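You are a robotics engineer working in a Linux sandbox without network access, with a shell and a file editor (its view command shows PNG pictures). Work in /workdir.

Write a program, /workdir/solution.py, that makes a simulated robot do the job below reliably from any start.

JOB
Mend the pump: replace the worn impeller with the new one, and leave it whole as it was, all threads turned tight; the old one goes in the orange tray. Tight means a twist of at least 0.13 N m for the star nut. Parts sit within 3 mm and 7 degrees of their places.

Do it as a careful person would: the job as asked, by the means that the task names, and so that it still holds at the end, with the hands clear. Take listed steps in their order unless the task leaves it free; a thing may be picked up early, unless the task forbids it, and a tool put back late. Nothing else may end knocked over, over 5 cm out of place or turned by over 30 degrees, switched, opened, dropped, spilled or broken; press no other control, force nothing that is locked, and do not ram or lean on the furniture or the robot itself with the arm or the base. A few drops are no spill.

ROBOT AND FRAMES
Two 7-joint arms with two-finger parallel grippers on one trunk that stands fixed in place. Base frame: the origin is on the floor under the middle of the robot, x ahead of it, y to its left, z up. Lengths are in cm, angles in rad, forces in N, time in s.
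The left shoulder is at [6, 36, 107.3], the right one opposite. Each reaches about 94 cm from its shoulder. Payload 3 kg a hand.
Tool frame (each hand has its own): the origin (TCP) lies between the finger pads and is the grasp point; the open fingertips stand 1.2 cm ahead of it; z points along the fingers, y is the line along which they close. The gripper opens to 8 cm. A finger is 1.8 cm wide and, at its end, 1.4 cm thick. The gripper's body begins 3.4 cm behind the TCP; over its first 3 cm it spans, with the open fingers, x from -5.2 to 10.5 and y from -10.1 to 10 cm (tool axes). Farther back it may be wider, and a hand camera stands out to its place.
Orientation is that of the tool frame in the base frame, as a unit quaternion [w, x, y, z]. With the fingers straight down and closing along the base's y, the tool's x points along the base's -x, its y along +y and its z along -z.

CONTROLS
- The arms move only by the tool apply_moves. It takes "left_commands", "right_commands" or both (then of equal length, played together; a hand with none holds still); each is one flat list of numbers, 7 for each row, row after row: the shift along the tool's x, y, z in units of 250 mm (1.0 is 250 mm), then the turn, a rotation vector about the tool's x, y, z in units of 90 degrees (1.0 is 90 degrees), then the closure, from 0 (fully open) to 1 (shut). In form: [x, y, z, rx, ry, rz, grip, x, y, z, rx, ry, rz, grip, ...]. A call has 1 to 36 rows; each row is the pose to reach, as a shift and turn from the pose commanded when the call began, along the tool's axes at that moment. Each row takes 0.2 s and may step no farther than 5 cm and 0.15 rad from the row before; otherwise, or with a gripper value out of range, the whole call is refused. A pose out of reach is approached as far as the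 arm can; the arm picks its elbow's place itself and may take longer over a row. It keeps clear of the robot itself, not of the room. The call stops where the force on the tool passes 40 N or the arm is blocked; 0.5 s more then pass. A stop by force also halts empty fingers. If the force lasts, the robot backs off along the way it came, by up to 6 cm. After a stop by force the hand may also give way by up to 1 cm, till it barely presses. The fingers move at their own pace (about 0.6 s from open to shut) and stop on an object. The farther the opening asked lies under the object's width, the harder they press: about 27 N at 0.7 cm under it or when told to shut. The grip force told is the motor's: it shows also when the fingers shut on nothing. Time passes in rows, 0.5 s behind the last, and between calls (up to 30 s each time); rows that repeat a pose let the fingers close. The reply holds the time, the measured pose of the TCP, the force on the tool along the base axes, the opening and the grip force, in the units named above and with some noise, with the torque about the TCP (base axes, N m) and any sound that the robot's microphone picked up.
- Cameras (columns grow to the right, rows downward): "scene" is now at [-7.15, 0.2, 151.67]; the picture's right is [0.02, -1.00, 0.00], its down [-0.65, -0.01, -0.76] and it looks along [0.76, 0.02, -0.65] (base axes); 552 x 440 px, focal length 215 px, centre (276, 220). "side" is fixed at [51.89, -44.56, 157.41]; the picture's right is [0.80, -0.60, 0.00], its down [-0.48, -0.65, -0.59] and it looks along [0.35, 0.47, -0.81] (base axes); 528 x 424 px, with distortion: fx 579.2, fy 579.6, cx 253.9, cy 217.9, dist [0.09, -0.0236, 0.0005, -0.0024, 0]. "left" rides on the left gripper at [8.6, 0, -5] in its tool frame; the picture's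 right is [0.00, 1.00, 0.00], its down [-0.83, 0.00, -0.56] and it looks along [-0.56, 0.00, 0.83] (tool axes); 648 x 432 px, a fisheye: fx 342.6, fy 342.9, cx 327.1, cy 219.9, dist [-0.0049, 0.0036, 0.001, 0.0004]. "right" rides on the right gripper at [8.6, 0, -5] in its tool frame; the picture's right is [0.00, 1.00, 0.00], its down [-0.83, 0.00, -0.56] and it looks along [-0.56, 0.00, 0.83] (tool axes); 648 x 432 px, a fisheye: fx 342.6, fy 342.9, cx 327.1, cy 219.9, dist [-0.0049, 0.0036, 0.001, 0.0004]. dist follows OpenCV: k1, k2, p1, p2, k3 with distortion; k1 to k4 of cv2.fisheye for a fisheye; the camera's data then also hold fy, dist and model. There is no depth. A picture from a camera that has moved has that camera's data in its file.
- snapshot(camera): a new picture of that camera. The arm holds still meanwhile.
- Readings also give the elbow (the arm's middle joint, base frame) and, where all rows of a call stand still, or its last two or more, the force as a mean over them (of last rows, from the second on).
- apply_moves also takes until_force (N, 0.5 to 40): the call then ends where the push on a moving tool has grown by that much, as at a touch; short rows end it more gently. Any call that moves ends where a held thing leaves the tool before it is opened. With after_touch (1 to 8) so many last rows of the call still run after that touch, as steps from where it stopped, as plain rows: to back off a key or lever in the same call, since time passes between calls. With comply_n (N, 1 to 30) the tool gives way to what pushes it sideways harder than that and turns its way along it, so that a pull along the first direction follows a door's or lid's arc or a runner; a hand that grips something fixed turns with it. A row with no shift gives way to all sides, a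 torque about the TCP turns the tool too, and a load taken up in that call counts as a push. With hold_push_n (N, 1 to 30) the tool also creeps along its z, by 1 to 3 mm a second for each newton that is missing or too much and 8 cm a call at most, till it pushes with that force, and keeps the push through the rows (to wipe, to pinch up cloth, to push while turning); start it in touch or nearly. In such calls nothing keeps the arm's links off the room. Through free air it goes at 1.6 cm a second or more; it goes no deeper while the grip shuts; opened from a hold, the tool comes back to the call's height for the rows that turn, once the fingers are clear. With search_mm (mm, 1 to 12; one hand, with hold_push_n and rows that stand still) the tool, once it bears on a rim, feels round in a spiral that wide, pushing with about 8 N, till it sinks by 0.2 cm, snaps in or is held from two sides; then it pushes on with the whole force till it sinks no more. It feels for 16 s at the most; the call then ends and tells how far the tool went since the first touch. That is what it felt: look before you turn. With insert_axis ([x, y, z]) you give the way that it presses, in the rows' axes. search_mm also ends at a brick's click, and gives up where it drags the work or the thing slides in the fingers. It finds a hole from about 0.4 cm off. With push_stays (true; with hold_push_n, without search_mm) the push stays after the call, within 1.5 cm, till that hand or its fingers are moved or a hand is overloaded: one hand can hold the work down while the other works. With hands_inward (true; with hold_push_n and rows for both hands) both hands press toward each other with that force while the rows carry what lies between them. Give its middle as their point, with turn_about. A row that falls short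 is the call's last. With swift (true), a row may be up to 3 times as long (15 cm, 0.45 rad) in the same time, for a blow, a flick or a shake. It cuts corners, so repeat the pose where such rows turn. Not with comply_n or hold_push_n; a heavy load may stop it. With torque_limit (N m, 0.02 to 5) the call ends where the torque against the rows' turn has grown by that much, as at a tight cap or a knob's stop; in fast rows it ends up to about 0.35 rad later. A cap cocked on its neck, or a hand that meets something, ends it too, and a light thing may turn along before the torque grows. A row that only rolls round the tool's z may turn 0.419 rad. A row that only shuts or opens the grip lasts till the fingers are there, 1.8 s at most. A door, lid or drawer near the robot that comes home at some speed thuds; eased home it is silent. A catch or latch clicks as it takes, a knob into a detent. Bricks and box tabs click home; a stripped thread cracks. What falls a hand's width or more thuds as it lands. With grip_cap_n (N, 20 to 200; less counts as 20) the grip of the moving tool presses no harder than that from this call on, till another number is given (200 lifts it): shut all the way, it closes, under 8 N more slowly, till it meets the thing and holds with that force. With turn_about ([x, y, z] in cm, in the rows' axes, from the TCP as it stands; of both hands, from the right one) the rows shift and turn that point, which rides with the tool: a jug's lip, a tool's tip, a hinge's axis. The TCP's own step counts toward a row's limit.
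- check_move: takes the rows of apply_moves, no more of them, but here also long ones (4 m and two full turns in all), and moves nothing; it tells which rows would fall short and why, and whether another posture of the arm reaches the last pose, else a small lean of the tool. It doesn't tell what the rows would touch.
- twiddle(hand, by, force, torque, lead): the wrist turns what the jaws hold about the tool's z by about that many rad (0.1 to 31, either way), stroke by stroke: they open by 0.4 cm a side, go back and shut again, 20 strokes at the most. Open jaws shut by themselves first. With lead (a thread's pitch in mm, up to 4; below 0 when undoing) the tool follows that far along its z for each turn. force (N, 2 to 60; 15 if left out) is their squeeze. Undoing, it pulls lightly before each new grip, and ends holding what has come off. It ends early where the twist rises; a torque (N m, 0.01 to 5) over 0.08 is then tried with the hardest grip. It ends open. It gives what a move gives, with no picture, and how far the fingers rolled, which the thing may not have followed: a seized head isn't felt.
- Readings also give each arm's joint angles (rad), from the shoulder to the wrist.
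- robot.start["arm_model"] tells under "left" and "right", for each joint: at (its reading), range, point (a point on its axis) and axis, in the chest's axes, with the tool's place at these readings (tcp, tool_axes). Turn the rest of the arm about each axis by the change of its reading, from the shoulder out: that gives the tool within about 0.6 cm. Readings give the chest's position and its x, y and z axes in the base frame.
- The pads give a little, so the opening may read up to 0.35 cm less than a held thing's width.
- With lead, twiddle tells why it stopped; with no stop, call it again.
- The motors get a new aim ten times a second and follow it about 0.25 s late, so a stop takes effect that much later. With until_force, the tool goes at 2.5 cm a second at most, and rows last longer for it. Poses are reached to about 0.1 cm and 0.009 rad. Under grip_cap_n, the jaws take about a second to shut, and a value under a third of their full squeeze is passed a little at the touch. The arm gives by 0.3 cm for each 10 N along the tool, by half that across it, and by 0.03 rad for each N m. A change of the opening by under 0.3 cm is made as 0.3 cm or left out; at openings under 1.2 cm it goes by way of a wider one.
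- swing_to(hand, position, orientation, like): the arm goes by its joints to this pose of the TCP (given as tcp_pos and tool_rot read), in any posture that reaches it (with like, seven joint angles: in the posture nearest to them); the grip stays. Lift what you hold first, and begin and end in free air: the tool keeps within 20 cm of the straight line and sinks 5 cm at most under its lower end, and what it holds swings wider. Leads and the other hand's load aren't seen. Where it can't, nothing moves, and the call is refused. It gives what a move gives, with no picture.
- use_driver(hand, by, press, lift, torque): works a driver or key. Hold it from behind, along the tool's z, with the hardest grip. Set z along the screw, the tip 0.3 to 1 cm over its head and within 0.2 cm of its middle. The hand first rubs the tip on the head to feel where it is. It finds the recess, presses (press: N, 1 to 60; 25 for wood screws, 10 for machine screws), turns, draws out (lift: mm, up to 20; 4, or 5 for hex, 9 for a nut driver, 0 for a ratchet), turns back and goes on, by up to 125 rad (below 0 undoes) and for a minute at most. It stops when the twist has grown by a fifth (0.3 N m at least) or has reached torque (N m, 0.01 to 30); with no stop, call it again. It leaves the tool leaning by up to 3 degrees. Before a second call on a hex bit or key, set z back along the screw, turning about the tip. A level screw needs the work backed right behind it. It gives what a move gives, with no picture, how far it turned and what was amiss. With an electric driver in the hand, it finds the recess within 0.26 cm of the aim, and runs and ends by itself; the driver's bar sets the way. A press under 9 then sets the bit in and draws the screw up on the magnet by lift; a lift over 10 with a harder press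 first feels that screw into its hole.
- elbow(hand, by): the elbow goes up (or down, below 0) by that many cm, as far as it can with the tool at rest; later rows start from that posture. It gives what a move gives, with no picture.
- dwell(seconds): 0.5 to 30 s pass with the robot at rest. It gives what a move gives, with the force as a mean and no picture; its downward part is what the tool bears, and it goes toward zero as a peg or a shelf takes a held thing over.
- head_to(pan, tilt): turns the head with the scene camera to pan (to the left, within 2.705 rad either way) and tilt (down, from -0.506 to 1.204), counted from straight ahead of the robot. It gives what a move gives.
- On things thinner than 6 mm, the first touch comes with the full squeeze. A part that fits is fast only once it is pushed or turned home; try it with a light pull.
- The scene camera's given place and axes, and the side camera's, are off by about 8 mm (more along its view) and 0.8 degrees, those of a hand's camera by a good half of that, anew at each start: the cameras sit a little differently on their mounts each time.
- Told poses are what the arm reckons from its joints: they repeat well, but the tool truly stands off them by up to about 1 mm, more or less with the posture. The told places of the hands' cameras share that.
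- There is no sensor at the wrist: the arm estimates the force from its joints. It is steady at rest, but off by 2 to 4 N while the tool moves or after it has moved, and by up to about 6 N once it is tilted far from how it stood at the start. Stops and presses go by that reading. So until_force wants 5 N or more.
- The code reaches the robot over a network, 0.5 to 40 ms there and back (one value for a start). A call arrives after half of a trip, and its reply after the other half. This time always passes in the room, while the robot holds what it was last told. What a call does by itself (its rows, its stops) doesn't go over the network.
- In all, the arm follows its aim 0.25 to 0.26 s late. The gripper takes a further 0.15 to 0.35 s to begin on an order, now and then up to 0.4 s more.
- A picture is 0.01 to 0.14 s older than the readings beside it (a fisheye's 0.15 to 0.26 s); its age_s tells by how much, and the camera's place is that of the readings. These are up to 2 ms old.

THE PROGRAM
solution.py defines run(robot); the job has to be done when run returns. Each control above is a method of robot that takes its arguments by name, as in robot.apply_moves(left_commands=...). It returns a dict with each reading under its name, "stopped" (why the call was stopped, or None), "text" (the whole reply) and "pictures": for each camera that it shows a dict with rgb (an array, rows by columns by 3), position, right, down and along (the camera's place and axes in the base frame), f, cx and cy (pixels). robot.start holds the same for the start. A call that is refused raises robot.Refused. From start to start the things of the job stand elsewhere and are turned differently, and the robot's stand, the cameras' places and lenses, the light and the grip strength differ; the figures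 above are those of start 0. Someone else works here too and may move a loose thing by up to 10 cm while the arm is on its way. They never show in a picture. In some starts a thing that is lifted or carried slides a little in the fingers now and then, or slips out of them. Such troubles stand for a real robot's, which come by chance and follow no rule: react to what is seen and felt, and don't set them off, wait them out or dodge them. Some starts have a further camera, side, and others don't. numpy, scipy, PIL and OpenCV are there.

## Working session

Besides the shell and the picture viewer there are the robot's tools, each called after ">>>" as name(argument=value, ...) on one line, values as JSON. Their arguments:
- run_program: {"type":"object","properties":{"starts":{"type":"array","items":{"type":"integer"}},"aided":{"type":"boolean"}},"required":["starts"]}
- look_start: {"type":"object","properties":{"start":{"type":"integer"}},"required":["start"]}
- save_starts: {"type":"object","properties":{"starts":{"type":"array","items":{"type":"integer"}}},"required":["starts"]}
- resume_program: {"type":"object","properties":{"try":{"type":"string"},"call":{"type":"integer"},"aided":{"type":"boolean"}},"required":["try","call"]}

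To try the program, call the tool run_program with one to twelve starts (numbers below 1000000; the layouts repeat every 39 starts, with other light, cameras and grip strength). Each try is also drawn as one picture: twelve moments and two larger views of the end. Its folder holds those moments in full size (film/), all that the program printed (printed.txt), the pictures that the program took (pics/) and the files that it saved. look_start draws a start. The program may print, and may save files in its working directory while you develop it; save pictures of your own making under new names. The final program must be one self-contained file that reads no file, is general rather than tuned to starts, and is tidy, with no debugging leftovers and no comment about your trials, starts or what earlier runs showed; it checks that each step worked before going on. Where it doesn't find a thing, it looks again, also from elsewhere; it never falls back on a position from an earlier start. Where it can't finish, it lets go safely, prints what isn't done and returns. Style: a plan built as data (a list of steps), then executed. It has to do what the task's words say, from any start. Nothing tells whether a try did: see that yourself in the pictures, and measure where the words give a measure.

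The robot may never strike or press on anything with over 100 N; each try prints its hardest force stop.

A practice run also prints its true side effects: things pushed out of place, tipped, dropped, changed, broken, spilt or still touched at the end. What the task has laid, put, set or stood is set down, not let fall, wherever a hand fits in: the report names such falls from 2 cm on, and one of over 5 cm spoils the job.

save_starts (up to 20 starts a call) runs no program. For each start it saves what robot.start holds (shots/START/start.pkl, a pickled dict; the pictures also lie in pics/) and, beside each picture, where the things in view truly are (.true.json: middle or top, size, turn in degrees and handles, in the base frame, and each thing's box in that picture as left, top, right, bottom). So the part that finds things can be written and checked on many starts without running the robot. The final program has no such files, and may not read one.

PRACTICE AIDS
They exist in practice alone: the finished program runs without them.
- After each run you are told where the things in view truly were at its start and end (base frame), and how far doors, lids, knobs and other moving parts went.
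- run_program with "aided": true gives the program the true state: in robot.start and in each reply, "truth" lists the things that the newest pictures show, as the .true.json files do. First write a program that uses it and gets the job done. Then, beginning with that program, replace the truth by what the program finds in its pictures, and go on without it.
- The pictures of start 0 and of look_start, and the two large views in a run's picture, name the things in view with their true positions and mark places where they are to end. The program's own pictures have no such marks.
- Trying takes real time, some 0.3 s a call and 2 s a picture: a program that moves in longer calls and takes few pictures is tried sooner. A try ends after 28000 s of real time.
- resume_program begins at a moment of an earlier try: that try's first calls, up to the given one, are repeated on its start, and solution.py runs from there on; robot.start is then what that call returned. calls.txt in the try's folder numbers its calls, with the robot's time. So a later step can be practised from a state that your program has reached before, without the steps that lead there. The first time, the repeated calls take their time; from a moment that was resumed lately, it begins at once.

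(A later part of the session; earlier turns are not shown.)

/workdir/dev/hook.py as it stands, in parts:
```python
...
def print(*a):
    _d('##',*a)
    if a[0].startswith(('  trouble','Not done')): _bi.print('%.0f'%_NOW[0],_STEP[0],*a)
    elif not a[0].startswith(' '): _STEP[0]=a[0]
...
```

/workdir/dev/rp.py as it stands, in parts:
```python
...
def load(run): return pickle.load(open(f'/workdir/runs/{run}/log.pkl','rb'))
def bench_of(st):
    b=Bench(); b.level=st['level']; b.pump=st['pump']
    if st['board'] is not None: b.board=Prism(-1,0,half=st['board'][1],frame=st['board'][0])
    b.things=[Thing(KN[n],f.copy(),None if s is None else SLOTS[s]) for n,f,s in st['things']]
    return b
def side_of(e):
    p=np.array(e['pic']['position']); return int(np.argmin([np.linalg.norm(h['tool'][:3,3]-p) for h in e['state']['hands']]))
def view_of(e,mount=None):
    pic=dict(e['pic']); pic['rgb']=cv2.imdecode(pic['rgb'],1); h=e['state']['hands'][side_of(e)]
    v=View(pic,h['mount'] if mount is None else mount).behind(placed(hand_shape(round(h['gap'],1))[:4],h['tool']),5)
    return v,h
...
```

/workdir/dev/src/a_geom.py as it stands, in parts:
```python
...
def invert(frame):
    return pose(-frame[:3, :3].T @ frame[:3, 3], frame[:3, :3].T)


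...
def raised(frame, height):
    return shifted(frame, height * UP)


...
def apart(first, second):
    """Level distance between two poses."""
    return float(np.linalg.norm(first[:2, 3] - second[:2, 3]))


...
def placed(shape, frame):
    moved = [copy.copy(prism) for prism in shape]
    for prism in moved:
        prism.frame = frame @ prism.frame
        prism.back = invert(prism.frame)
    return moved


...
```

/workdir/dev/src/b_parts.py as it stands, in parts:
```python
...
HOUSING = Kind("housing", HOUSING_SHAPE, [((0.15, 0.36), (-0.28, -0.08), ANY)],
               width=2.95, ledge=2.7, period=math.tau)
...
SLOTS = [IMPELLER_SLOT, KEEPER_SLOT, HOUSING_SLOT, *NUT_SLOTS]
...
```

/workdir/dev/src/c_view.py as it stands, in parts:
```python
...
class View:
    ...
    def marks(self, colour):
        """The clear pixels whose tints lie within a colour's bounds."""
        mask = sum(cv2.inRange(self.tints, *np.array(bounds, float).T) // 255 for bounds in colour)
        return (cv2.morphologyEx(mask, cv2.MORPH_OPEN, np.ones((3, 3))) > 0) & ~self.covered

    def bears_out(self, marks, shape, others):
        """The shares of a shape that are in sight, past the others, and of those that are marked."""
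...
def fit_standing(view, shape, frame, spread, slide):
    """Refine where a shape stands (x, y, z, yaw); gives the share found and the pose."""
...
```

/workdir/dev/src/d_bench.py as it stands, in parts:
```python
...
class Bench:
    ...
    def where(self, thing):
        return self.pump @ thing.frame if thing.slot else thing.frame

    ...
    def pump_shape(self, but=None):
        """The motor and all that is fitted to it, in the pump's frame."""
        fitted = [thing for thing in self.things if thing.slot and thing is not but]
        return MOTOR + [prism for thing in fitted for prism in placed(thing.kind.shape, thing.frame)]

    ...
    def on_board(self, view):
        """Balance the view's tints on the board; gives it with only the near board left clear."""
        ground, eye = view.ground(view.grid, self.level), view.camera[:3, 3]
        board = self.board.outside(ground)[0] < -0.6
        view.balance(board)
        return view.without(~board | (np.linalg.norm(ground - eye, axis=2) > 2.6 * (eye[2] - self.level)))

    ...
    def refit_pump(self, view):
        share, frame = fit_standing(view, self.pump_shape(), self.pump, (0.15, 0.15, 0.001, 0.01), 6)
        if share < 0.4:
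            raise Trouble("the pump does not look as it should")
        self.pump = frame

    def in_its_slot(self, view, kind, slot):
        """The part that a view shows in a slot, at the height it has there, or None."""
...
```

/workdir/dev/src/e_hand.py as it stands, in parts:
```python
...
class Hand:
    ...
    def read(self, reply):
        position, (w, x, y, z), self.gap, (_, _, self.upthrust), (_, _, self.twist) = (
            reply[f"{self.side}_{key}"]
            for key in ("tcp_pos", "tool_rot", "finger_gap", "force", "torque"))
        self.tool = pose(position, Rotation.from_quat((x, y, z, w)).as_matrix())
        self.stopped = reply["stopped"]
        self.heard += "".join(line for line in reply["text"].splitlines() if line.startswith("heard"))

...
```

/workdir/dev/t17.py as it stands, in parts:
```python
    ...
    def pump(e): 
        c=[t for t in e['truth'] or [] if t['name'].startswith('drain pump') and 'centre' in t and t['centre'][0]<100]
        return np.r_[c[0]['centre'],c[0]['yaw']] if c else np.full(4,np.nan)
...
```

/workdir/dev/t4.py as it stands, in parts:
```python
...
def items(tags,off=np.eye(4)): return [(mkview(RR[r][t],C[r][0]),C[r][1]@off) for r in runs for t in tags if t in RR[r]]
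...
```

```bash
cd /workdir && for r in runs/018_*; do echo $r $(grep -h "bears a twist" $r/debug.txt | awk '{print $7}' | tr '\n' ' '); done; cat dev/tq.py; ls runs/018_start56; cat runs/018_start56/printed.txt | head -30
```

```text
runs/018_start41 of of of of of of
runs/018_start42 of of of of of of
runs/018_start46 of of of of of of
runs/018_start50 of of of of of of
runs/018_start51 of of of of of of
runs/018_start56 of of of of of of
runs/018_start57 of of of of of of
runs/018_start60 of of of of of of
runs/018_start62 of of of of of of
runs/018_start67
import pickle,sys,numpy as np,math
from scipy.spatial.transform import Rotation as R
run,a,b=sys.argv[1],float(sys.argv[2]),float(sys.argv[3])
L=pickle.load(open(f'/workdir/runs/{run}/log.pkl','rb'))['log']
for i,e in enumerate(L,1):
    if a<=e['t']<=b and 'left_torque' in e:
        M=R.from_quat(np.roll(e['left_tool_rot'],-1)).as_matrix()
        n=len(e['kw']['left_commands'])//7 if 'kw' in e and 'left_commands' in e['kw'] else 0
        print(i,'%.0f'%e['t'],e['name'][:5],'n%d'%n,'yaw %.0f'%math.degrees(math.atan2(-M[0,1],M[1,1])),'gap',e['left_finger_gap'],'gf',e['left_grasp_force'],'Tz',e['left_torque'][2],(e.get('stopped') or '')[:18], [int(t['yaw']) for t in e['truth'] or [] if t['name']=='star nut'])
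calls.txt
debug.txt
film
film.png
log.pkl
pics
printed.txt
solution.py
562 press on the keeper   trouble: the keeper is not where it was
1074 screw on star nut 3   trouble: the nut has not gone down
end t=1275 real=2798 cpu=96 rss=199
```

```bash
cd /workdir && cat dev/t16.py dev/t18.py dev/f.sh dev/tr.py; python3 - <<'E'
exec(open('dev/rp.py').read())
L=load('018_start56')['log']
e=[e for e in L if e['name']=='snapshot'][20]
import pprint
pprint.pprint(e['truth'])
E
```

```text
exec(open('/workdir/dev/rp.py').read())
# at each picture with a load: true offset in the tool vs the offset assumed at the grasp
TN={'housing':'pump housing','keeper':'impeller keeper'}
H={'housing':2.35,'keeper':0.7,'star nut':0.7,'new impeller':1.0,'worn impeller':1.0}
rows={}
for run in sys.argv[1:]:
    L=load(run)['log']; prev=None
    for i,e in enumerate(L):
        if e['name']!='snapshot' or 'state' not in e: continue
        h=e['state']['hands'][side_of(e)]
        if not h['load']: prev=None; continue
        k,f,_=h['load']
        if prev==k: continue
        prev=k
        c=[t for t in e['truth'] if t['name']==TN.get(k,k)]
        if not c or k=='housing': continue
        mid=apply(h['tool']@f,(0,0,H[k])); t=min(c,key=lambda t:np.linalg.norm(t['centre']-mid))
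        d=(t['centre']-mid)@h['tool'][:3,:3]
        v,_=view_of(e)
        def moved(x): return pose(x[:3],spin(x[3:]))@f
        x,(sh,)=fit([Sighting(v,KN[k].shape)],lambda x:[invert(v.camera)@h['tool']@moved(x)],(0.15,0.05,0.03,0.003,0.01,0.03),14)
        x2,(sh2,)=fit([Sighting(v,KN[k].shape)],lambda x:[invert(v.camera)@h['tool']@moved(x)],(0.1,0.05,0.15,0.003,0.01,0.03),14)
        lean=math.degrees(math.asin(h['tool'][2,0]))
        rows.setdefault(k,[]).append((*d,x[0],x[2],sh,x2[0],x2[2],sh2,lean,t['tilt'],int(run[-2:].strip('t')),e['t'],e['step'][:4] in('put ','pres','scre')))
pickle.dump(rows,open('/tmp/rows.pkl','wb'))
np.set_printoptions(linewidth=200,suppress=True,precision=2)
for k,r in rows.items():
    r=np.array(r); print(k,len(r),'true mean',r[:,:3].mean(0),'sd',r[:,:3].std(0),'| fit x err sd %.3f  alt x err sd %.3f z err sd %.3f'%((r[:,3]-r[:,0]).std(),(r[:,6]-r[:,0]).std(),(r[:,7]-r[:,2]).std()))
    print(r[(np.abs(r[:,:5]).max(1)>0.17)])
import pickle,sys,glob,numpy as np
# slips and moves by others
for f in sorted(sum((glob.glob(f'/workdir/runs/{p}_*/log.pkl') for p in sys.argv[1:]),[])):
    L=pickle.load(open(f,'rb'))['log']; run=f.split('/')[-2]; prev=None
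    for i,e in enumerate(L):
        if not e['truth'] or 'left_tcp_pos' not in e: continue
        T=[t for t in e['truth'] if 'centre' in t]
        if prev is not None:
            tcps=[np.array(x[s+'_tcp_pos']) for x in (e,pe) for s in ('left','right') if x[s+'_grasp_force']>10 and x[s+'_finger_gap']>0.3]
            slip='left the tool' in (e.get('stopped') or '')
            for t in T:
                same=[p for p in prev if p['name']==t['name']]
                if not same or len(same)!=len([x for x in T if x['name']==t['name']]): continue
                if min(np.linalg.norm(np.array(p['centre'])-t['centre']) for p in same)<0.4: continue
                old=[p for p in same if min(np.linalg.norm(np.array(p['centre'])-x['centre']) for x in T if x['name']==t['name'])>0.4]
                if not old: continue
                held=any(np.linalg.norm(c-old[0]['centre'])<3.5 or np.linalg.norm(c-t['centre'])<3.5 for c in tcps)
                if slip or not held and np.linalg.norm(np.array(old[0]['centre'][:2])-t['centre'][:2])>0.4:
                    print(run,'%.0f'%e['t'],e['step'][:20],'SLIP' if slip else 'move',t['name'],old[0]['centre'],old[0]['yaw'],'->',t['centre'],t['yaw'],'tilt',t['tilt'],'tcp',e['left_tcp_pos'] if slip else '')
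        prev=T; pe=e
#!/bin/bash
# f.sh run from to [grep -v pattern]
awk -v a=$2 -v b=$3 '$1>=a && $1<=b' /workdir/runs/$1/debug.txt | sed 's/ lean 0//; s/stopped in row \([0-9]*\) ([a-z]* hand): the force on the tool changed.*/STOP\1/; s/stopped in row \([0-9]*\) ([a-z]* hand): the torque grew.*/TORQUE\1/; s/{.swift.: True, .torque_limit.: 0.3}/SW/; s/{.until_force.: \([0-9]*\)}/UF\1/' | grep -vE "${4:- pic }" | cut -c1-${5:-150}
"""truth of one thing over time, relative to the tool"""
import pickle,sys,numpy as np,math
from scipy.spatial.transform import Rotation as R
run,name,a,b=sys.argv[1],sys.argv[2],float(sys.argv[3]),float(sys.argv[4]); side=sys.argv[5] if sys.argv[5:] else 'left'
L=pickle.load(open(f'/workdir/runs/{run}/log.pkl','rb'))['log']; last=None
for i,e in enumerate(L,1):
    if a<=e['t']<=b and e['truth'] and side+'_tcp_pos' in e:
        p=np.array(e[side+'_tcp_pos']); M=R.from_quat(np.roll(e[side+'_tool_rot'],-1)).as_matrix()
        c=sorted([t for t in e['truth'] if name in t['name'] and 'centre' in t],key=lambda t:np.linalg.norm(t['centre']-p))
        if not c: continue
        t=c[0]; held=e[side+'_grasp_force']>10
        s=f"{t['centre']} yaw {t['yaw']:.0f} tilt {t.get('tilt')} {t.get('foot_top_z')}"+(' in tool %s gap %.2f'%(np.round((t['centre']-p)@M,2),e[side+'_finger_gap']) if held else '')
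        if s!=last: print(i,'%.0f'%e['t'],'z%.1f'%p[2],s)
        last=s
[{'centre': [69.7, -8.3, 76.1],
  'foot_top_z': [75.1, 77.1],
  'name': 'new impeller',
  'size': [4.4, 4.4, 2.0],
  'tilt': 0,
  'yaw': -131.0},
 {'centre': [78.2, 30.4, 80.5],
  'foot_top_z': [78.1, 82.9],
  'name': 'pump housing',
  'size': [8.2, 10.6, 4.7],
  'tilt': 0,
  'yaw': -90.0},
 {'centre': [82.1, 11.0, 82.4],
  'foot_top_z': [81.7, 83.1],
  'name': 'impeller keeper',
  'size': [1.4, 1.4, 1.4],
  'tilt': 0,
  'yaw': -90.0},
 {'centre': [83.3, 24.4, 75.8],
  'foot_top_z': [75.1, 76.5],
  'name': 'star nut',
  'size': [2.1, 2.0, 1.4],
  'tilt': 0,
  'yaw': -169.0},
 {'centre': [72.7, 21.4, 75.8],
  'foot_top_z': [75.1, 76.5],
  'name': 'star nut',
  'size': [2.1, 2.0, 1.4],
  'tilt': 0,
  'yaw': 4.0},
 {'centre': [78.7, 21.3, 75.8],
  'foot_top_z': [75.1, 76.5],
  'name': 'star nut',
  'size': [2.1, 2.0, 1.4],
  'tilt': 0,
  'yaw': 31.0},
 {'centre': [82.1, 10.9, 80.7],
  'foot_top_z': [79.7, 81.7],
  'name': 'worn impeller',
  'size': [4.4, 4.4, 2.0],
  'tilt': 0,
  'yaw': -89.0},
 {'name': 'pump scrap',
  'size': [10.4, 8.4],
  'top': [87.7, 0.6, 75.5],
  'yaw': -3.0},
 {'centre': [82.1, 11.0, 79.2],
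  'foot_top_z': [75.1, 83.3],
  'name': 'drain pump motor',
  'size': [8.4, 9.8, 8.2],
  'tilt': 0,
  'yaw': -90.0},
 {'centre': [79.5, 11.0, 75.5],
  'foot_top_z': [74.0, 77.1],
  'name': 'pump job board',
  'size': [66.0, 30.0, 3.1],
  'tilt': 0,
  'yaw': -90.0},
 {'centre': [87.7, 0.6, 76.3],
  'foot_top_z': [75.1, 77.6],
  'name': 'orange tray',
  'size': [11.0, 9.0, 2.5],
  'tilt': 0,
  'yaw': -3.0},
 {'centre': [111.0, -1.2, 87.3],
  'foot_top_z': [74.0, 100.5],
  'name': 'drain pump leaflet',
  'size': [42.0, 19.3, 26.5],
  'tilt': 0,
  'yaw': -84.0}]
```

```bash
cd /workdir && for r in runs/018_*; do echo $r $(grep -h "bears a twist" $r/debug.txt | awk '{print $8}' | tr '\n' ' '); done; python3 - <<'E'
import pickle,glob
for f in sorted(glob.glob('runs/018_*/log.pkl')):
    L=pickle.load(open(f,'rb'))['log']
    d={}
    for e in L: d.setdefault(e['step'],[]).append(e['t'])
    print(f[5:16],' '.join('%d'%(max(v)-min(v)) for k,v in d.items()))
E
cat runs/018_start41/debug.txt | sed -n '/tighten star nut 1/,/tighten star nut 2/p' | cut -c1-170
```

```text
runs/018_start41 0.30 0.24 0.24 0.21 0.21 0.20
runs/018_start42 0.20 0.21 0.18 0.24 0.22 0.20
runs/018_start46 0.16 0.25 0.19 0.20 0.38 0.19
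runs/018_start50 0.17 0.22 0.20 0.23 0.36 0.20
runs/018_start51 0.40 0.32 0.23 0.45 0.33 0.24
runs/018_start56 0.23 0.22 0.22 0.21 0.24 0.22
runs/018_start57 0.41 0.23 0.39 0.37 0.22 0.44
runs/018_start60 0.19 0.21 0.17 0.24 0.22 0.26
runs/018_start62 0.17 0.32 0.28 0.32 0.22 0.38
runs/018_start67
018_start41 0 0 10 26 123 122 120 25 24 26 20 23 23 127 121 123 52 65 21 15
018_start42 0 0 10 24 121 119 137 27 22 24 19 24 24 127 140 216 72 19 24 16
018_start46 0 0 9 23 123 121 123 27 24 26 20 28 23 125 126 119 19 61 15 15
018_start50 0 0 10 26 124 121 125 27 21 53 23 22 24 127 126 142 20 15 69 15
018_start51 0 0 10 25 124 118 135 26 22 30 24 30 23 126 117 135 20 15 15 15
018_start56 0 0 10 26 125 121 140 28 22 26 22 35 23 129 123 236 48 37 25 16
018_start57 0 0 10 30 120 122 138 28 25 29 25 23 23 121 119 138 20 16 16 16
018_start60 0 0 10 26 126 121 139 26 22 25 20 24 24 172 124 143 19 39 20 15
018_start62 0 0 10 23 123 121 127 27 21 27 20 27 23 141 117 149 20 15 18 15
018_start67 0 0 10 26 126 121 136 27 22 155 24 31 51 188
  972.9 ## tighten star nut 1
  979.5   391 l n20 [76.35, 8.37, 88.03] yaw -117 lean 0 gap 2.92 F [-0.1, 0.8, 1.5]  
  982.0   392 l n10 [74.71, 7.47, 88.0] yaw -168 lean 0 gap 2.92 F [-0.3, -0.2, -0.1]  
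  982.8   393 l n1 [74.71, 7.47, 88.0] yaw -168 lean 0 gap 2.92 F [-0.2, -0.2, -0.1]  
  982.8 pic 394
  982.8     fit refit_pump [-0.042, 0.043, 0.0, 0.001] [0.75]
  982.8     fit in_its_slot [0.006, -0.031, -0.012, 0.0] [0.67]
  986.1   395 l n3 [74.7, 7.56, 87.99] yaw -168 lean 0 gap 2.92 F [-1.2, -0.6, -0.2]  
  987.3   396 l n1 [74.7, 7.56, 87.99] yaw -168 lean 0 gap 2.43 F [-1.2, -0.7, -0.4]  
  988.4   397 l n3 [74.66, 7.57, 86.48] yaw -168 lean 0 gap 2.43 F [0.4, -0.4, 1.6]  
  990.4   398 l n7 [74.6, 7.48, 84.02] yaw -168 lean 0 gap 2.43 F [-0.5, 0.7, 2.0] {'until_force': 8} 
  993.9   399 l n15 [74.69, 7.52, 83.96] yaw -72 lean 0 gap 2.43 F [0.3, 2.5, 1.3]  
  994.6   400 l n1 [74.67, 7.49, 83.94] yaw -78 lean 0 gap 2.43 F [0.0, 1.0, 0.7]  
  995.6   401 l n1 [74.6, 7.46, 83.96] yaw -78 lean 0 gap 1.94 F [-1.4, 0.0, 1.0]  
  996.3   402 l n1 [74.6, 7.45, 83.96] yaw -84 lean 0 gap 1.97 F [-4.1, 0.1, 3.0]  
  997.0   403 l n1 [74.59, 7.51, 83.96] yaw -90 lean 0 gap 2.0 F [-4.8, -1.7, 1.2]  
  997.8   404 l n1 [74.6, 7.47, 83.96] yaw -96 lean 0 gap 2.02 F [-3.8, -0.6, 1.4]  
  998.5   405 l n1 [74.62, 7.54, 83.95] yaw -102 lean 0 gap 2.02 F [-5.1, -1.3, 2.9]  
  999.3   406 l n1 [74.62, 7.55, 83.95] yaw -108 lean 0 gap 2.0 F [0.4, 0.2, 1.7]  
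 1000.0   407 l n1 [74.64, 7.59, 83.95] yaw -114 lean 0 gap 1.97 F [-0.2, 1.3, 1.4]  
 1000.8   408 l n1 [74.6, 7.51, 83.95] yaw -120 lean 0 gap 1.97 F [-2.6, 0.2, 2.7]  
 1001.5   409 l n1 [74.62, 7.55, 83.95] yaw -126 lean 0 gap 2.0 F [-1.7, 0.8, 0.4]  
 1002.2   410 l n1 [74.65, 7.58, 83.95] yaw -132 lean 0 gap 2.02 F [-0.4, 1.7, 0.8]  
 1003.0   411 l n1 [74.64, 7.56, 83.96] yaw -138 lean 0 gap 2.02 F [-0.1, 1.9, 2.0]  
 1003.7   412 l n1 [74.62, 7.54, 83.96] yaw -144 lean 0 gap 2.0 F [0.0, 1.6, 2.1]  
 1004.4   413 l n1 [74.63, 7.55, 83.96] yaw -150 lean 0 gap 1.97 F [0.0, 0.6, 2.2]  
 1005.1   414 l n1 [74.65, 7.55, 83.95] yaw -156 lean 0 gap 1.97 F [-3.8, 0.8, 3.2]  
 1005.9   415 l n1 [74.65, 7.55, 83.95] yaw -162 lean 1 gap 2.0 F [-1.4, 1.3, 2.5]  
 1006.6   416 l n1 [74.65, 7.54, 83.95] yaw -168 lean 1 gap 2.02 F [-2.0, 1.3, 0.7]  
 1007.7   417 l n1 [74.65, 7.55, 83.95] yaw -168 lean 1 gap 2.43 F [-1.7, 1.9, 0.5]  
 1008.9   418 l n3 [74.67, 7.53, 84.06] yaw -168 lean 0 gap 2.43 F [-2.3, 2.0, 0.1]  
 1017.8   419 l n30 [74.72, 7.54, 84.04] yaw -168 lean 0 gap 2.48 F [-1.1, 0.7, 1.0] {'swift': True, 'torque_limit': 0.3} 
 1021.3   420 l n15 [74.62, 7.5, 84.03] yaw -72 lean 0 gap 2.48 F [-1.5, 1.0, 0.7]  
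 1022.0   421 l n1 [74.57, 7.49, 84.01] yaw -78 lean 0 gap 2.48 F [-0.5, 0.4, 3.0]  
 1023.2   422 l n1 [74.58, 7.53, 84.0] yaw -78 lean 0 gap 1.97 F [1.3, 0.2, 2.9]  
 1023.9   423 l n1 [74.58, 7.54, 84.0] yaw -84 lean 0 gap 1.97 F [-0.5, 0.0, 2.1]  
 1024.7   424 l n1 [74.6, 7.55, 84.0] yaw -90 lean 0 gap 2.0 F [0.2, 0.0, 0.3]  
 1025.5   425 l n1 [74.6, 7.54, 84.0] yaw -96 lean 0 gap 2.02 F [0.1, 0.5, 0.5]  
 1026.2   426 l n1 [74.61, 7.58, 84.0] yaw -102 lean 0 gap 2.02 F [-0.1, -0.3, 0.6]  
 1026.9   427 l n1 [74.57, 7.47, 83.97] yaw -108 lean 0 gap 2.02 F [-2.0, 2.8, 2.2]  
 1027.6   428 l n1 [74.57, 7.46, 83.97] yaw -114 lean 0 gap 1.97 F [-1.7, 1.2, 2.0]  
 1028.4   429 l n1 [74.61, 7.51, 84.01] yaw -120 lean 0 gap 1.97 F [-0.7, -0.8, 0.7]  
 1029.1   430 l n1 [74.62, 7.53, 84.01] yaw -126 lean 0 gap 2.0 F [-0.3, -0.1, 1.2]  
 1030.4   431 l n1 [74.62, 7.52, 84.02] yaw -126 lean 0 gap 2.48 F [-1.2, 0.2, 1.3]  
 1031.8   432 l n4 [74.6, 7.52, 87.98] yaw -126 lean 0 gap 2.48 F [-1.2, 1.8, -0.2]  
 1031.8 pic 433
 1031.8     fit refit_pump [-0.036, -0.04, 0.0, -0.001] [0.78]
 1031.8     fit in_its_slot [-0.011, 0.005, -0.01, 0.0] [0.73]
 1031.8 ##   it bears a twist of 0.21 N m
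 1031.8 ## tighten star nut 2
```

```bash
cd /workdir && grep -n "##" runs/018_start41/debug.txt | tail -22; python3 dev/tq.py 018_start41 690 716; python3 dev/tq.py 018_start41 990 1032
```

```text
86:  176.1 ## take off star nut 2
137:  302.4 ## take off star nut 3
179:  421.6 ##   trouble: the star nut has slipped out of the fingers
185:  426.8 ## take off the housing
209:  454.9 ## pull off the keeper
236:  481.9 ## put the worn impeller in the tray
261:  509.8 ## put on the new impeller
282:  532.9 ## press on the keeper
305:  560.0 ## put on the housing
329:  586.9 ## screw on star nut 1
386:  719.7 ##   it bears a twist of 0.30 N m
387:  719.7 ## screw on star nut 2
446:  845.3 ##   it bears a twist of 0.24 N m
447:  845.3 ## screw on star nut 3
505:  972.9 ##   it bears a twist of 0.24 N m
506:  972.9 ## tighten star nut 1
554: 1031.8 ##   it bears a twist of 0.21 N m
555: 1031.8 ## tighten star nut 2
604: 1101.1 ##   it bears a twist of 0.21 N m
605: 1101.1 ## tighten star nut 3
631: 1125.0 ##   it bears a twist of 0.20 N m
632: 1125.0 ## check the work
285 691 apply n30 yaw -168 gap 2.43 gf 0.0 Tz 0.17  [-79, -16, 165]
286 692 apply n3 yaw -168 gap 2.43 gf 0.1 Tz 0.12  [-79, -16, 165]
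287 701 apply n30 yaw -168 gap 2.43 gf 0.1 Tz 0.12  [-79, -16, -121]
288 702 apply n3 yaw -168 gap 2.43 gf 0.0 Tz 0.04  [-79, -16, -121]
289 711 apply n30 yaw -168 gap 2.51 gf 0.0 Tz 0.16  [-79, -16, 65]
290 715 apply n15 yaw -72 gap 2.51 gf 0.0 Tz 0.12  [-79, -16, 65]
291 715 apply n1 yaw -78 gap 2.51 gf 0.1 Tz 0.11  [-79, -16, 65]
398 990 apply n7 yaw -168 gap 2.43 gf 0.1 Tz 0.23  [-65, -61, 64]
399 994 apply n15 yaw -72 gap 2.43 gf 0.1 Tz 0.23  [-65, -61, 64]
400 995 apply n1 yaw -78 gap 2.43 gf 0.1 Tz 0.33  [-65, -61, 64]
401 996 apply n1 yaw -78 gap 1.94 gf 22.1 Tz 0.36  [-64, -61, 65]
402 996 apply n1 yaw -84 gap 1.97 gf 21.6 Tz 0.53  [-65, -61, 64]
403 997 apply n1 yaw -90 gap 2.0 gf 22.3 Tz 0.41  [-65, -61, 64]
404 998 apply n1 yaw -96 gap 2.02 gf 21.9 Tz 0.47  [-65, -61, 64]
405 998 apply n1 yaw -102 gap 2.02 gf 21.8 Tz 0.42  [-65, -61, 64]
406 999 apply n1 yaw -108 gap 2.0 gf 21.8 Tz 0.19  [-65, -61, 64]
407 1000 apply n1 yaw -114 gap 1.97 gf 21.5 Tz 0.12  [-65, -61, 64]
408 1001 apply n1 yaw -120 gap 1.97 gf 22.4 Tz 0.35  [-65, -61, 63]
409 1002 apply n1 yaw -126 gap 2.0 gf 22.2 Tz 0.41  [-65, -61, 63]
410 1002 apply n1 yaw -132 gap 2.02 gf 22.2 Tz 0.43  [-65, -61, 63]
411 1003 apply n1 yaw -138 gap 2.02 gf 22.3 Tz 0.34  [-65, -61, 63]
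412 1004 apply n1 yaw -144 gap 2.0 gf 22.1 Tz 0.28  [-65, -61, 63]
413 1004 apply n1 yaw -150 gap 1.97 gf 21.8 Tz 0.19  [-65, -61, 63]
414 1005 apply n1 yaw -156 gap 1.97 gf 21.6 Tz 0.53  [-65, -61, 63]
415 1006 apply n1 yaw -162 gap 2.0 gf 22.1 Tz 0.49  [-65, -61, 63]
416 1007 apply n1 yaw -168 gap 2.02 gf 22.3 Tz 0.37  [-65, -61, 63]
417 1008 apply n1 yaw -168 gap 2.43 gf 0.0 Tz 0.23  [-65, -61, 63]
418 1009 apply n3 yaw -168 gap 2.43 gf 0.0 Tz 0.3  [-65, -61, 63]
419 1018 apply n30 yaw -168 gap 2.48 gf 0.1 Tz 0.26  [-65, -61, 61]
420 1021 apply n15 yaw -72 gap 2.48 gf 0.0 Tz 0.26  [-65, -61, 61]
421 1022 apply n1 yaw -78 gap 2.48 gf 0.1 Tz 0.24  [-65, -61, 61]
422 1023 apply n1 yaw -78 gap 1.97 gf 22.0 Tz 0.22  [-64, -61, 61]
423 1024 apply n1 yaw -84 gap 1.97 gf 21.6 Tz 0.4  [-65, -61, 61]
424 1025 apply n1 yaw -90 gap 2.0 gf 21.7 Tz 0.36  [-65, -61, 61]
425 1026 apply n1 yaw -96 gap 2.02 gf 21.7 Tz 0.45  [-65, -61, 61]
426 1026 apply n1 yaw -102 gap 2.02 gf 22.3 Tz 0.36  [-65, -61, 61]
427 1027 apply n1 yaw -108 gap 2.02 gf 22.3 Tz 0.21  [-65, -61, 61]
428 1028 apply n1 yaw -114 gap 1.97 gf 21.9 Tz 0.3  [-65, -61, 61]
429 1028 apply n1 yaw -120 gap 1.97 gf 22.4 Tz 0.45  [-65, -61, 60]
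430 1029 apply n1 yaw -126 gap 2.0 gf 22.6 Tz 0.48  [-65, -61, 60]
431 1030 apply n1 yaw -126 gap 2.48 gf 0.1 Tz 0.27  [-65, -61, 60]
432 1032 apply n4 yaw -126 gap 2.48 gf 0.2 Tz 0.28  [-65, -61, 60]
```

```bash
cd /workdir && ls runs | tr '\n' ' ' | cut -c1-1500; nproc; free -g; cat > dev/t19.py <<'E'
# dataset of close looks at slot things, with true lift
exec(open('/workdir/dev/rp.py').read())
TN={'housing':'pump housing','keeper':'impeller keeper'}
SEAT={'housing':79.7+2.35,'keeper':82.4,'star nut':83.1,'new impeller':80.7,'worn impeller':80.7}
out=[]
for f in sorted(sum((glob.glob(f'/workdir/runs/{p}_*/log.pkl') for p in sys.argv[1:]),[])):
    run=f.split('/')[-2]; L=load(run)['log']
    for i,e in enumerate(L):
        if e['name']!='snapshot' or 'state' not in e or not e['truth']: continue
        st=e['state']; h=st['hands'][side_of(e)]
        if st['pump'] is None or h['load'] or not h['cal']: continue
        b=bench_of(st)
        for j,t in enumerate(b.things):
            if t.slot and apart(b.where(t),h['tool'])<0.8 and h['tool'][2,3]<b.where(t)[2,3]+9.5 and h['gap']<7:
                if t.kind.width+0.3>h['gap'] or h['gap']>t.kind.width+1.1: continue
                c=[x for x in e['truth'] if x['name']==TN.get(t.kind.name,t.kind.name)]
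                if not c: continue
                x=min(c,key=lambda x:np.linalg.norm(np.array(x['centre'][:2])-b.where(t)[:2,3]))
                d=np.linalg.norm(np.array(x['centre'][:2])-b.where(t)[:2,3])
                if d>(2 if t.kind is HOUSING else 0.5): continue
                lift=x['foot_top_z'][1]-{'housing':84.4,'keeper':83.1,'star nut':83.8}.get(t.kind.name,81.7)
                out.append((run,i,j,lift,e))
pickle.dump(out,open('/tmp/slots.pkl','wb')); print(len(out))
import collections
print(collections.Counter((o[4]['state']['things'][o[2]][0],round(o[3],1)) for o in out))
E
python3 dev/t19.py 017 018
```

```text
003_start0 004_start0 005_start0 006_start0 007_start2 008_start12 009_start12 010_start12 011_start17 011_start3 011_start38 011_start5 012_start1 012_start15 012_start18 012_start2 012_start3 012_start5 013_start1 014_start1 015_start18 016_start0 016_start1 016_start25 016_start3 017_start39 017_start41 017_start42 017_start44 017_start46 017_start49 017_start51 017_start56 017_start57 017_start64 018_start41 018_start42 018_start46 018_start50 018_start51 018_start56 018_start57 018_start60 018_start62 018_start67 
2
               total        used        free      shared  buff/cache   available
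Mem:               3           0           2           0           0           3
Swap:              0           0           0
576
Counter({('star nut', 0.0): 218, ('star nut', 0.5): 168, ('worn impeller', 0.0): 46, ('housing', 0.0): 40, ('keeper', 0.0): 39, ('new impeller', 0.0): 38, ('star nut', 0.2): 10, ('star nut', 0.3): 8, ('star nut', 0.4): 4, ('star nut', 0.1): 4, ('housing', 0.3): 1})
```

```bash
cd /workdir && cat > dev/t20.py <<'E'
exec(open('/workdir/dev/rp.py').read())
D=pickle.load(open('/tmp/slots.pkl','rb'))
for run,i,j,lift,e in D:
    k,f,s=e['state']['things'][j]
    if k=='star nut' and 0.05<lift<0.45: print(run,i+1,'%.0f'%e['t'],e['step'],'true %.1f'%lift,'known %.2f'%(f[2,3]-2.7))
E
python3 dev/t20.py
```

```text
017_start41 375 866 screw on star nut 2 true 0.2 known 0.00
017_start41 644 1376 tighten star nut 2 true 0.2 known 0.18
017_start44 278 661 screw on star nut 1 true 0.4 known 0.00
017_start44 285 673 screw on star nut 1 true 0.4 known 0.40
017_start44 302 734 screw on star nut 1 true 0.1 known 0.00
017_start44 336 827 screw on star nut 2 true 0.2 known 0.00
017_start44 381 961 tighten star nut 1 true 0.1 known 0.03
017_start44 483 1124 tighten star nut 2 true 0.2 known 0.12
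017_start49 286 684 screw on star nut 1 true 0.2 known 0.00
017_start49 317 745 screw on star nut 2 true 0.3 known 0.00
017_start49 323 754 screw on star nut 2 true 0.3 known 0.30
017_start49 334 777 screw on star nut 2 true 0.2 known 0.00
017_start49 368 863 screw on star nut 3 true 0.2 known 0.00
017_start49 371 866 tighten star nut 1 true 0.2 known 0.19
017_start49 561 1175 tighten star nut 2 true 0.2 known 0.21
017_start49 900 1709 tighten star nut 3 true 0.2 known 0.18
017_start64 311 733 screw on star nut 1 true 0.3 known 0.00
017_start64 318 744 screw on star nut 1 true 0.3 known 0.29
017_start64 366 863 screw on star nut 2 true 0.4 known 0.00
017_start64 372 871 screw on star nut 2 true 0.4 known 0.39
017_start64 385 906 screw on star nut 2 true 0.3 known 0.00
017_start64 415 972 screw on star nut 3 true 0.3 known 0.00
017_start64 421 981 screw on star nut 3 true 0.3 known 0.31
017_start64 738 1603 tighten star nut 2 true 0.3 known 0.18
018_start50 436 1037 screw on star nut 3 true 0.1 known 0.00
018_start50 472 1086 tighten star nut 3 true 0.1 known 0.03
```

```bash
cd /workdir && cat > dev/t21.py <<'E'
exec(open('/workdir/dev/rp.py').read())
D=pickle.load(open('/tmp/slots.pkl','rb'))
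part=int(sys.argv[1]); res=[]
def ghost(shape):
    out=[copy.copy(p) for p in shape]
    for p in out: p.drawn=False
    return out
for run,i,j,lift,e in D[part::2]:
    v,h=view_of(e); b=bench_of(e['state']); t=b.things[j]; b.on_board(v)
    try: b.refit_pump(v)
    except Trouble: pass
    old=b.in_its_slot(v,t.kind,t.slot)
    slot=t.slot; marks=v.marks(t.kind.colour)
    others=placed(b.pump_shape(but=t),b.pump)
    rows=[]
    for l in np.arange(0,min(slot.pin,1.5)+0.1,0.25):
        fr=b.pump@raised(slot.seat,l)
        col=v.bears_out(marks,placed(t.kind.shape,fr),others)[1]
        t0=time.time()
        s,f=fit_standing(v,t.kind.shape,fr,(0.04,0.04,0.3,0.005),0)
        s2,f2=fit_standing(v,t.kind.shape+ghost(placed([p for p in others if p.frame[2,3]+p.ends[1]>fr[2,3]+0.1 and p.radius>0.5],invert(fr))),fr,(0.04,0.04,0.3,0.005),0)
        z0=(b.pump@slot.seat)[2,3]
        rows.append((l,col,s,f[2,3]-z0,s2,f2[2,3]-z0,time.time()-t0))
    lean=math.degrees(math.asin(h['tool'][2,0]))
    res.append(dict(run=run,i=i,j=j,kind=t.kind.name,true=lift,known=t.lift(),old=old and old.lift(),rows=np.array(rows),lean=lean,slot=SLOTS.index(slot)))
pickle.dump(res,open(f'/tmp/res{part}.pkl','wb'))
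E
(time python3 dev/t21.py 0) 2>&1 | tail -4 & python3 dev/t21.py 1; wait
cat > dev/t22.py <<'E'
import pickle,numpy as np
np.set_printoptions(linewidth=200,suppress=True,precision=2)
R=pickle.load(open('/tmp/res0.pkl','rb'))+pickle.load(open('/tmp/res1.pkl','rb'))
for k in sorted({r['kind'] for r in R}):
    rs=[r for r in R if r['kind']==k]
    def best(r,c): 
        x=r['rows']; return x[x[:,c].argmax(),c+1]
    for n,f in (('old',lambda r:r['old'] if r['old'] is not None else 9),('plain',lambda r:best(r,2)),('ghost',lambda r:best(r,4))):
        e=np.array([f(r)-r['true'] for r in rs]); print(k,len(rs),n,'median %.2f'%np.median(e),'n>0.15',(np.abs(e)>0.15).sum(),'max %.2f'%np.abs(e).max(), 'min share', min(r['rows'][:,2 if n!='ghost' else 4].max() for r in rs).round(2))
    for r in rs:
        if abs(best(r,4)-r['true'])>0.15 or abs(best(r,2)-r['true'])>0.15: print(r['run'],r['i'],r['slot'],'true %.1f lean %.0f'%(r['true'],r['lean'])); print(r['rows'][:,:6].T)
E
python3 dev/t22.py
```

```text
real	8m56.383s
user	8m47.616s
sys	0m0.682s
housing 41 old median 0.00 n>0.15 5 max 0.30 min share 0.31
housing 41 plain median 0.00 n>0.15 5 max 0.30 min share 0.31
housing 41 ghost median 0.00 n>0.15 5 max 0.30 min share 0.31
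017_start57 267 2 true 0.0 lean 0
[[0.   0.25 0.5  0.75 1.   1.25 1.5 ]
 [0.99 1.   1.   1.   0.99 0.98 0.97]
 [0.82 0.82 0.37 0.3  0.32 0.28 0.3 ]
 [0.29 0.29 0.47 0.77 1.01 1.28 1.48]
 [0.82 0.82 0.37 0.3  0.32 0.28 0.3 ]
 [0.29 0.29 0.47 0.77 1.01 1.28 1.48]]
017_start57 324 2 true 0.0 lean -1
[[0.   0.25 0.5  0.75 1.   1.25 1.5 ]
 [0.98 0.99 1.   1.   0.99 0.98 0.98]
 [0.77 0.77 0.76 0.36 0.35 0.33 0.32]
 [0.3  0.3  0.31 0.75 1.   1.27 1.52]
 [0.77 0.77 0.76 0.36 0.35 0.33 0.32]
 [0.3  0.3  0.31 0.75 1.   1.27 1.52]]
017_start57 155 2 true 0.0 lean 0
[[0.   0.25 0.5  0.75 1.   1.25 1.5 ]
 [0.98 0.99 0.99 0.99 0.99 0.98 0.97]
 [0.77 0.77 0.38 0.29 0.31 0.26 0.25]
 [0.29 0.29 0.48 0.74 1.01 1.25 1.56]
 [0.77 0.77 0.38 0.29 0.31 0.26 0.25]
 [0.29 0.29 0.48 0.74 1.01 1.25 1.56]]
017_start57 273 2 true 0.0 lean 0
[[0.   0.25 0.5  0.75 1.   1.25 1.5 ]
 [0.98 0.99 0.99 0.99 0.99 0.99 0.98]
 [0.8  0.8  0.8  0.42 0.34 0.27 0.3 ]
 [0.3  0.3  0.3  0.59 0.97 1.23 1.48]
 [0.8  0.8  0.8  0.42 0.34 0.27 0.3 ]
 [0.3  0.3  0.3  0.59 0.97 1.23 1.48]]
018_start67 347 2 true 0.3 lean -1
[[0.   0.25 0.5  0.75 1.   1.25 1.5 ]
 [0.95 0.96 0.96 0.96 0.94 0.9  0.86]
 [0.31 0.31 0.27 0.29 0.28 0.3  0.26]
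 [0.01 0.21 0.46 0.7  1.02 1.32 1.52]
 [0.31 0.31 0.27 0.29 0.28 0.3  0.26]
 [0.01 0.21 0.46 0.7  1.02 1.32 1.52]]
keeper 39 old median -0.03 n>0.15 1 max 0.18 min share 0.9
keeper 39 plain median -0.03 n>0.15 1 max 0.17 min share 0.9
keeper 39 ghost median -0.03 n>0.15 1 max 0.18 min share 0.9
017_start57 250 1 true 0.0 lean -1
[[0.   0.25 0.5 ]
 [0.98 0.96 0.97]
 [0.98 0.96 0.51]
 [0.17 0.18 0.4 ]
 [0.97 0.96 0.51]
 [0.18 0.18 0.4 ]]
new impeller 38 old median 0.00 n>0.15 1 max 0.24 min share 0.64
new impeller 38 plain median 0.00 n>0.15 1 max 0.27 min share 0.64
new impeller 38 ghost median 0.00 n>0.15 1 max 0.26 min share 0.71
017_start57 250 0 true 0.0 lean -1
[[0.   0.25 0.5  0.75 1.   1.25 1.5 ]
 [0.96 0.96 0.94 0.88 0.8  0.7  0.64]
 [0.66 0.68 0.57 0.35 0.41 0.36 0.32]
 [0.22 0.27 0.32 0.84 1.05 1.26 1.38]
 [0.62 0.75 0.6  0.41 0.42 0.36 0.32]
 [0.18 0.26 0.3  0.85 1.06 1.26 1.38]]
star nut 412 old median -0.03 n>0.15 5 max 0.71 min share 0.36
star nut 412 plain median -0.03 n>0.15 4 max 0.24 min share 0.36
star nut 412 ghost median -0.03 n>0.15 4 max 0.24 min share 0.36
017_start57 51 3 true 0.5 lean -0
[[ 0.    0.25  0.5   0.75]
 [ 0.67  0.79  0.84  0.91]
 [ 0.25  0.33  0.56  0.57]
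 [-0.02  0.25  0.65  0.66]
 [ 0.25  0.33  0.56  0.57]
 [-0.02  0.25  0.65  0.66]]
017_start64 384 4 true 0.3 lean 0
[[0.   0.25 0.5  0.75]
 [1.   1.   0.95 0.81]
 [0.59 0.57 0.4  0.28]
 [0.14 0.17 0.39 0.76]
 [0.59 0.57 0.4  0.28]
 [0.14 0.17 0.39 0.76]]
017_start57 25 3 true 0.0 lean 0
[[0.   0.25 0.5  0.75]
 [0.77 0.81 0.84 0.79]
 [0.56 0.56 0.54 0.21]
 [0.17 0.19 0.22 0.66]
 [0.56 0.56 0.54 0.21]
 [0.17 0.19 0.22 0.66]]
017_start57 390 3 true 0.0 lean 0
[[0.   0.25 0.5  0.75]
 [0.85 0.9  0.93 0.82]
 [0.59 0.6  0.6  0.26]
 [0.23 0.24 0.25 0.67]
 [0.59 0.6  0.6  0.26]
 [0.23 0.24 0.25 0.67]]
worn impeller 46 old median 0.00 n>0.15 9 max 0.53 min share 0.54
worn impeller 46 plain median -0.01 n>0.15 0 max 0.12 min share 0.54
worn impeller 46 ghost median -0.01 n>0.15 1 max 0.19 min share 0.64
017_start57 172 0 true 0.0 lean 0
[[0.   0.25 0.5  0.75 1.   1.25 1.5 ]
 [0.95 0.93 0.88 0.82 0.78 0.63 0.58]
 [0.63 0.61 0.51 0.33 0.36 0.28 0.28]
 [0.12 0.19 0.3  0.78 1.   1.23 1.34]
 [0.65 0.7  0.56 0.38 0.38 0.28 0.28]
 [0.1  0.19 0.29 0.78 1.02 1.23 1.34]]
```

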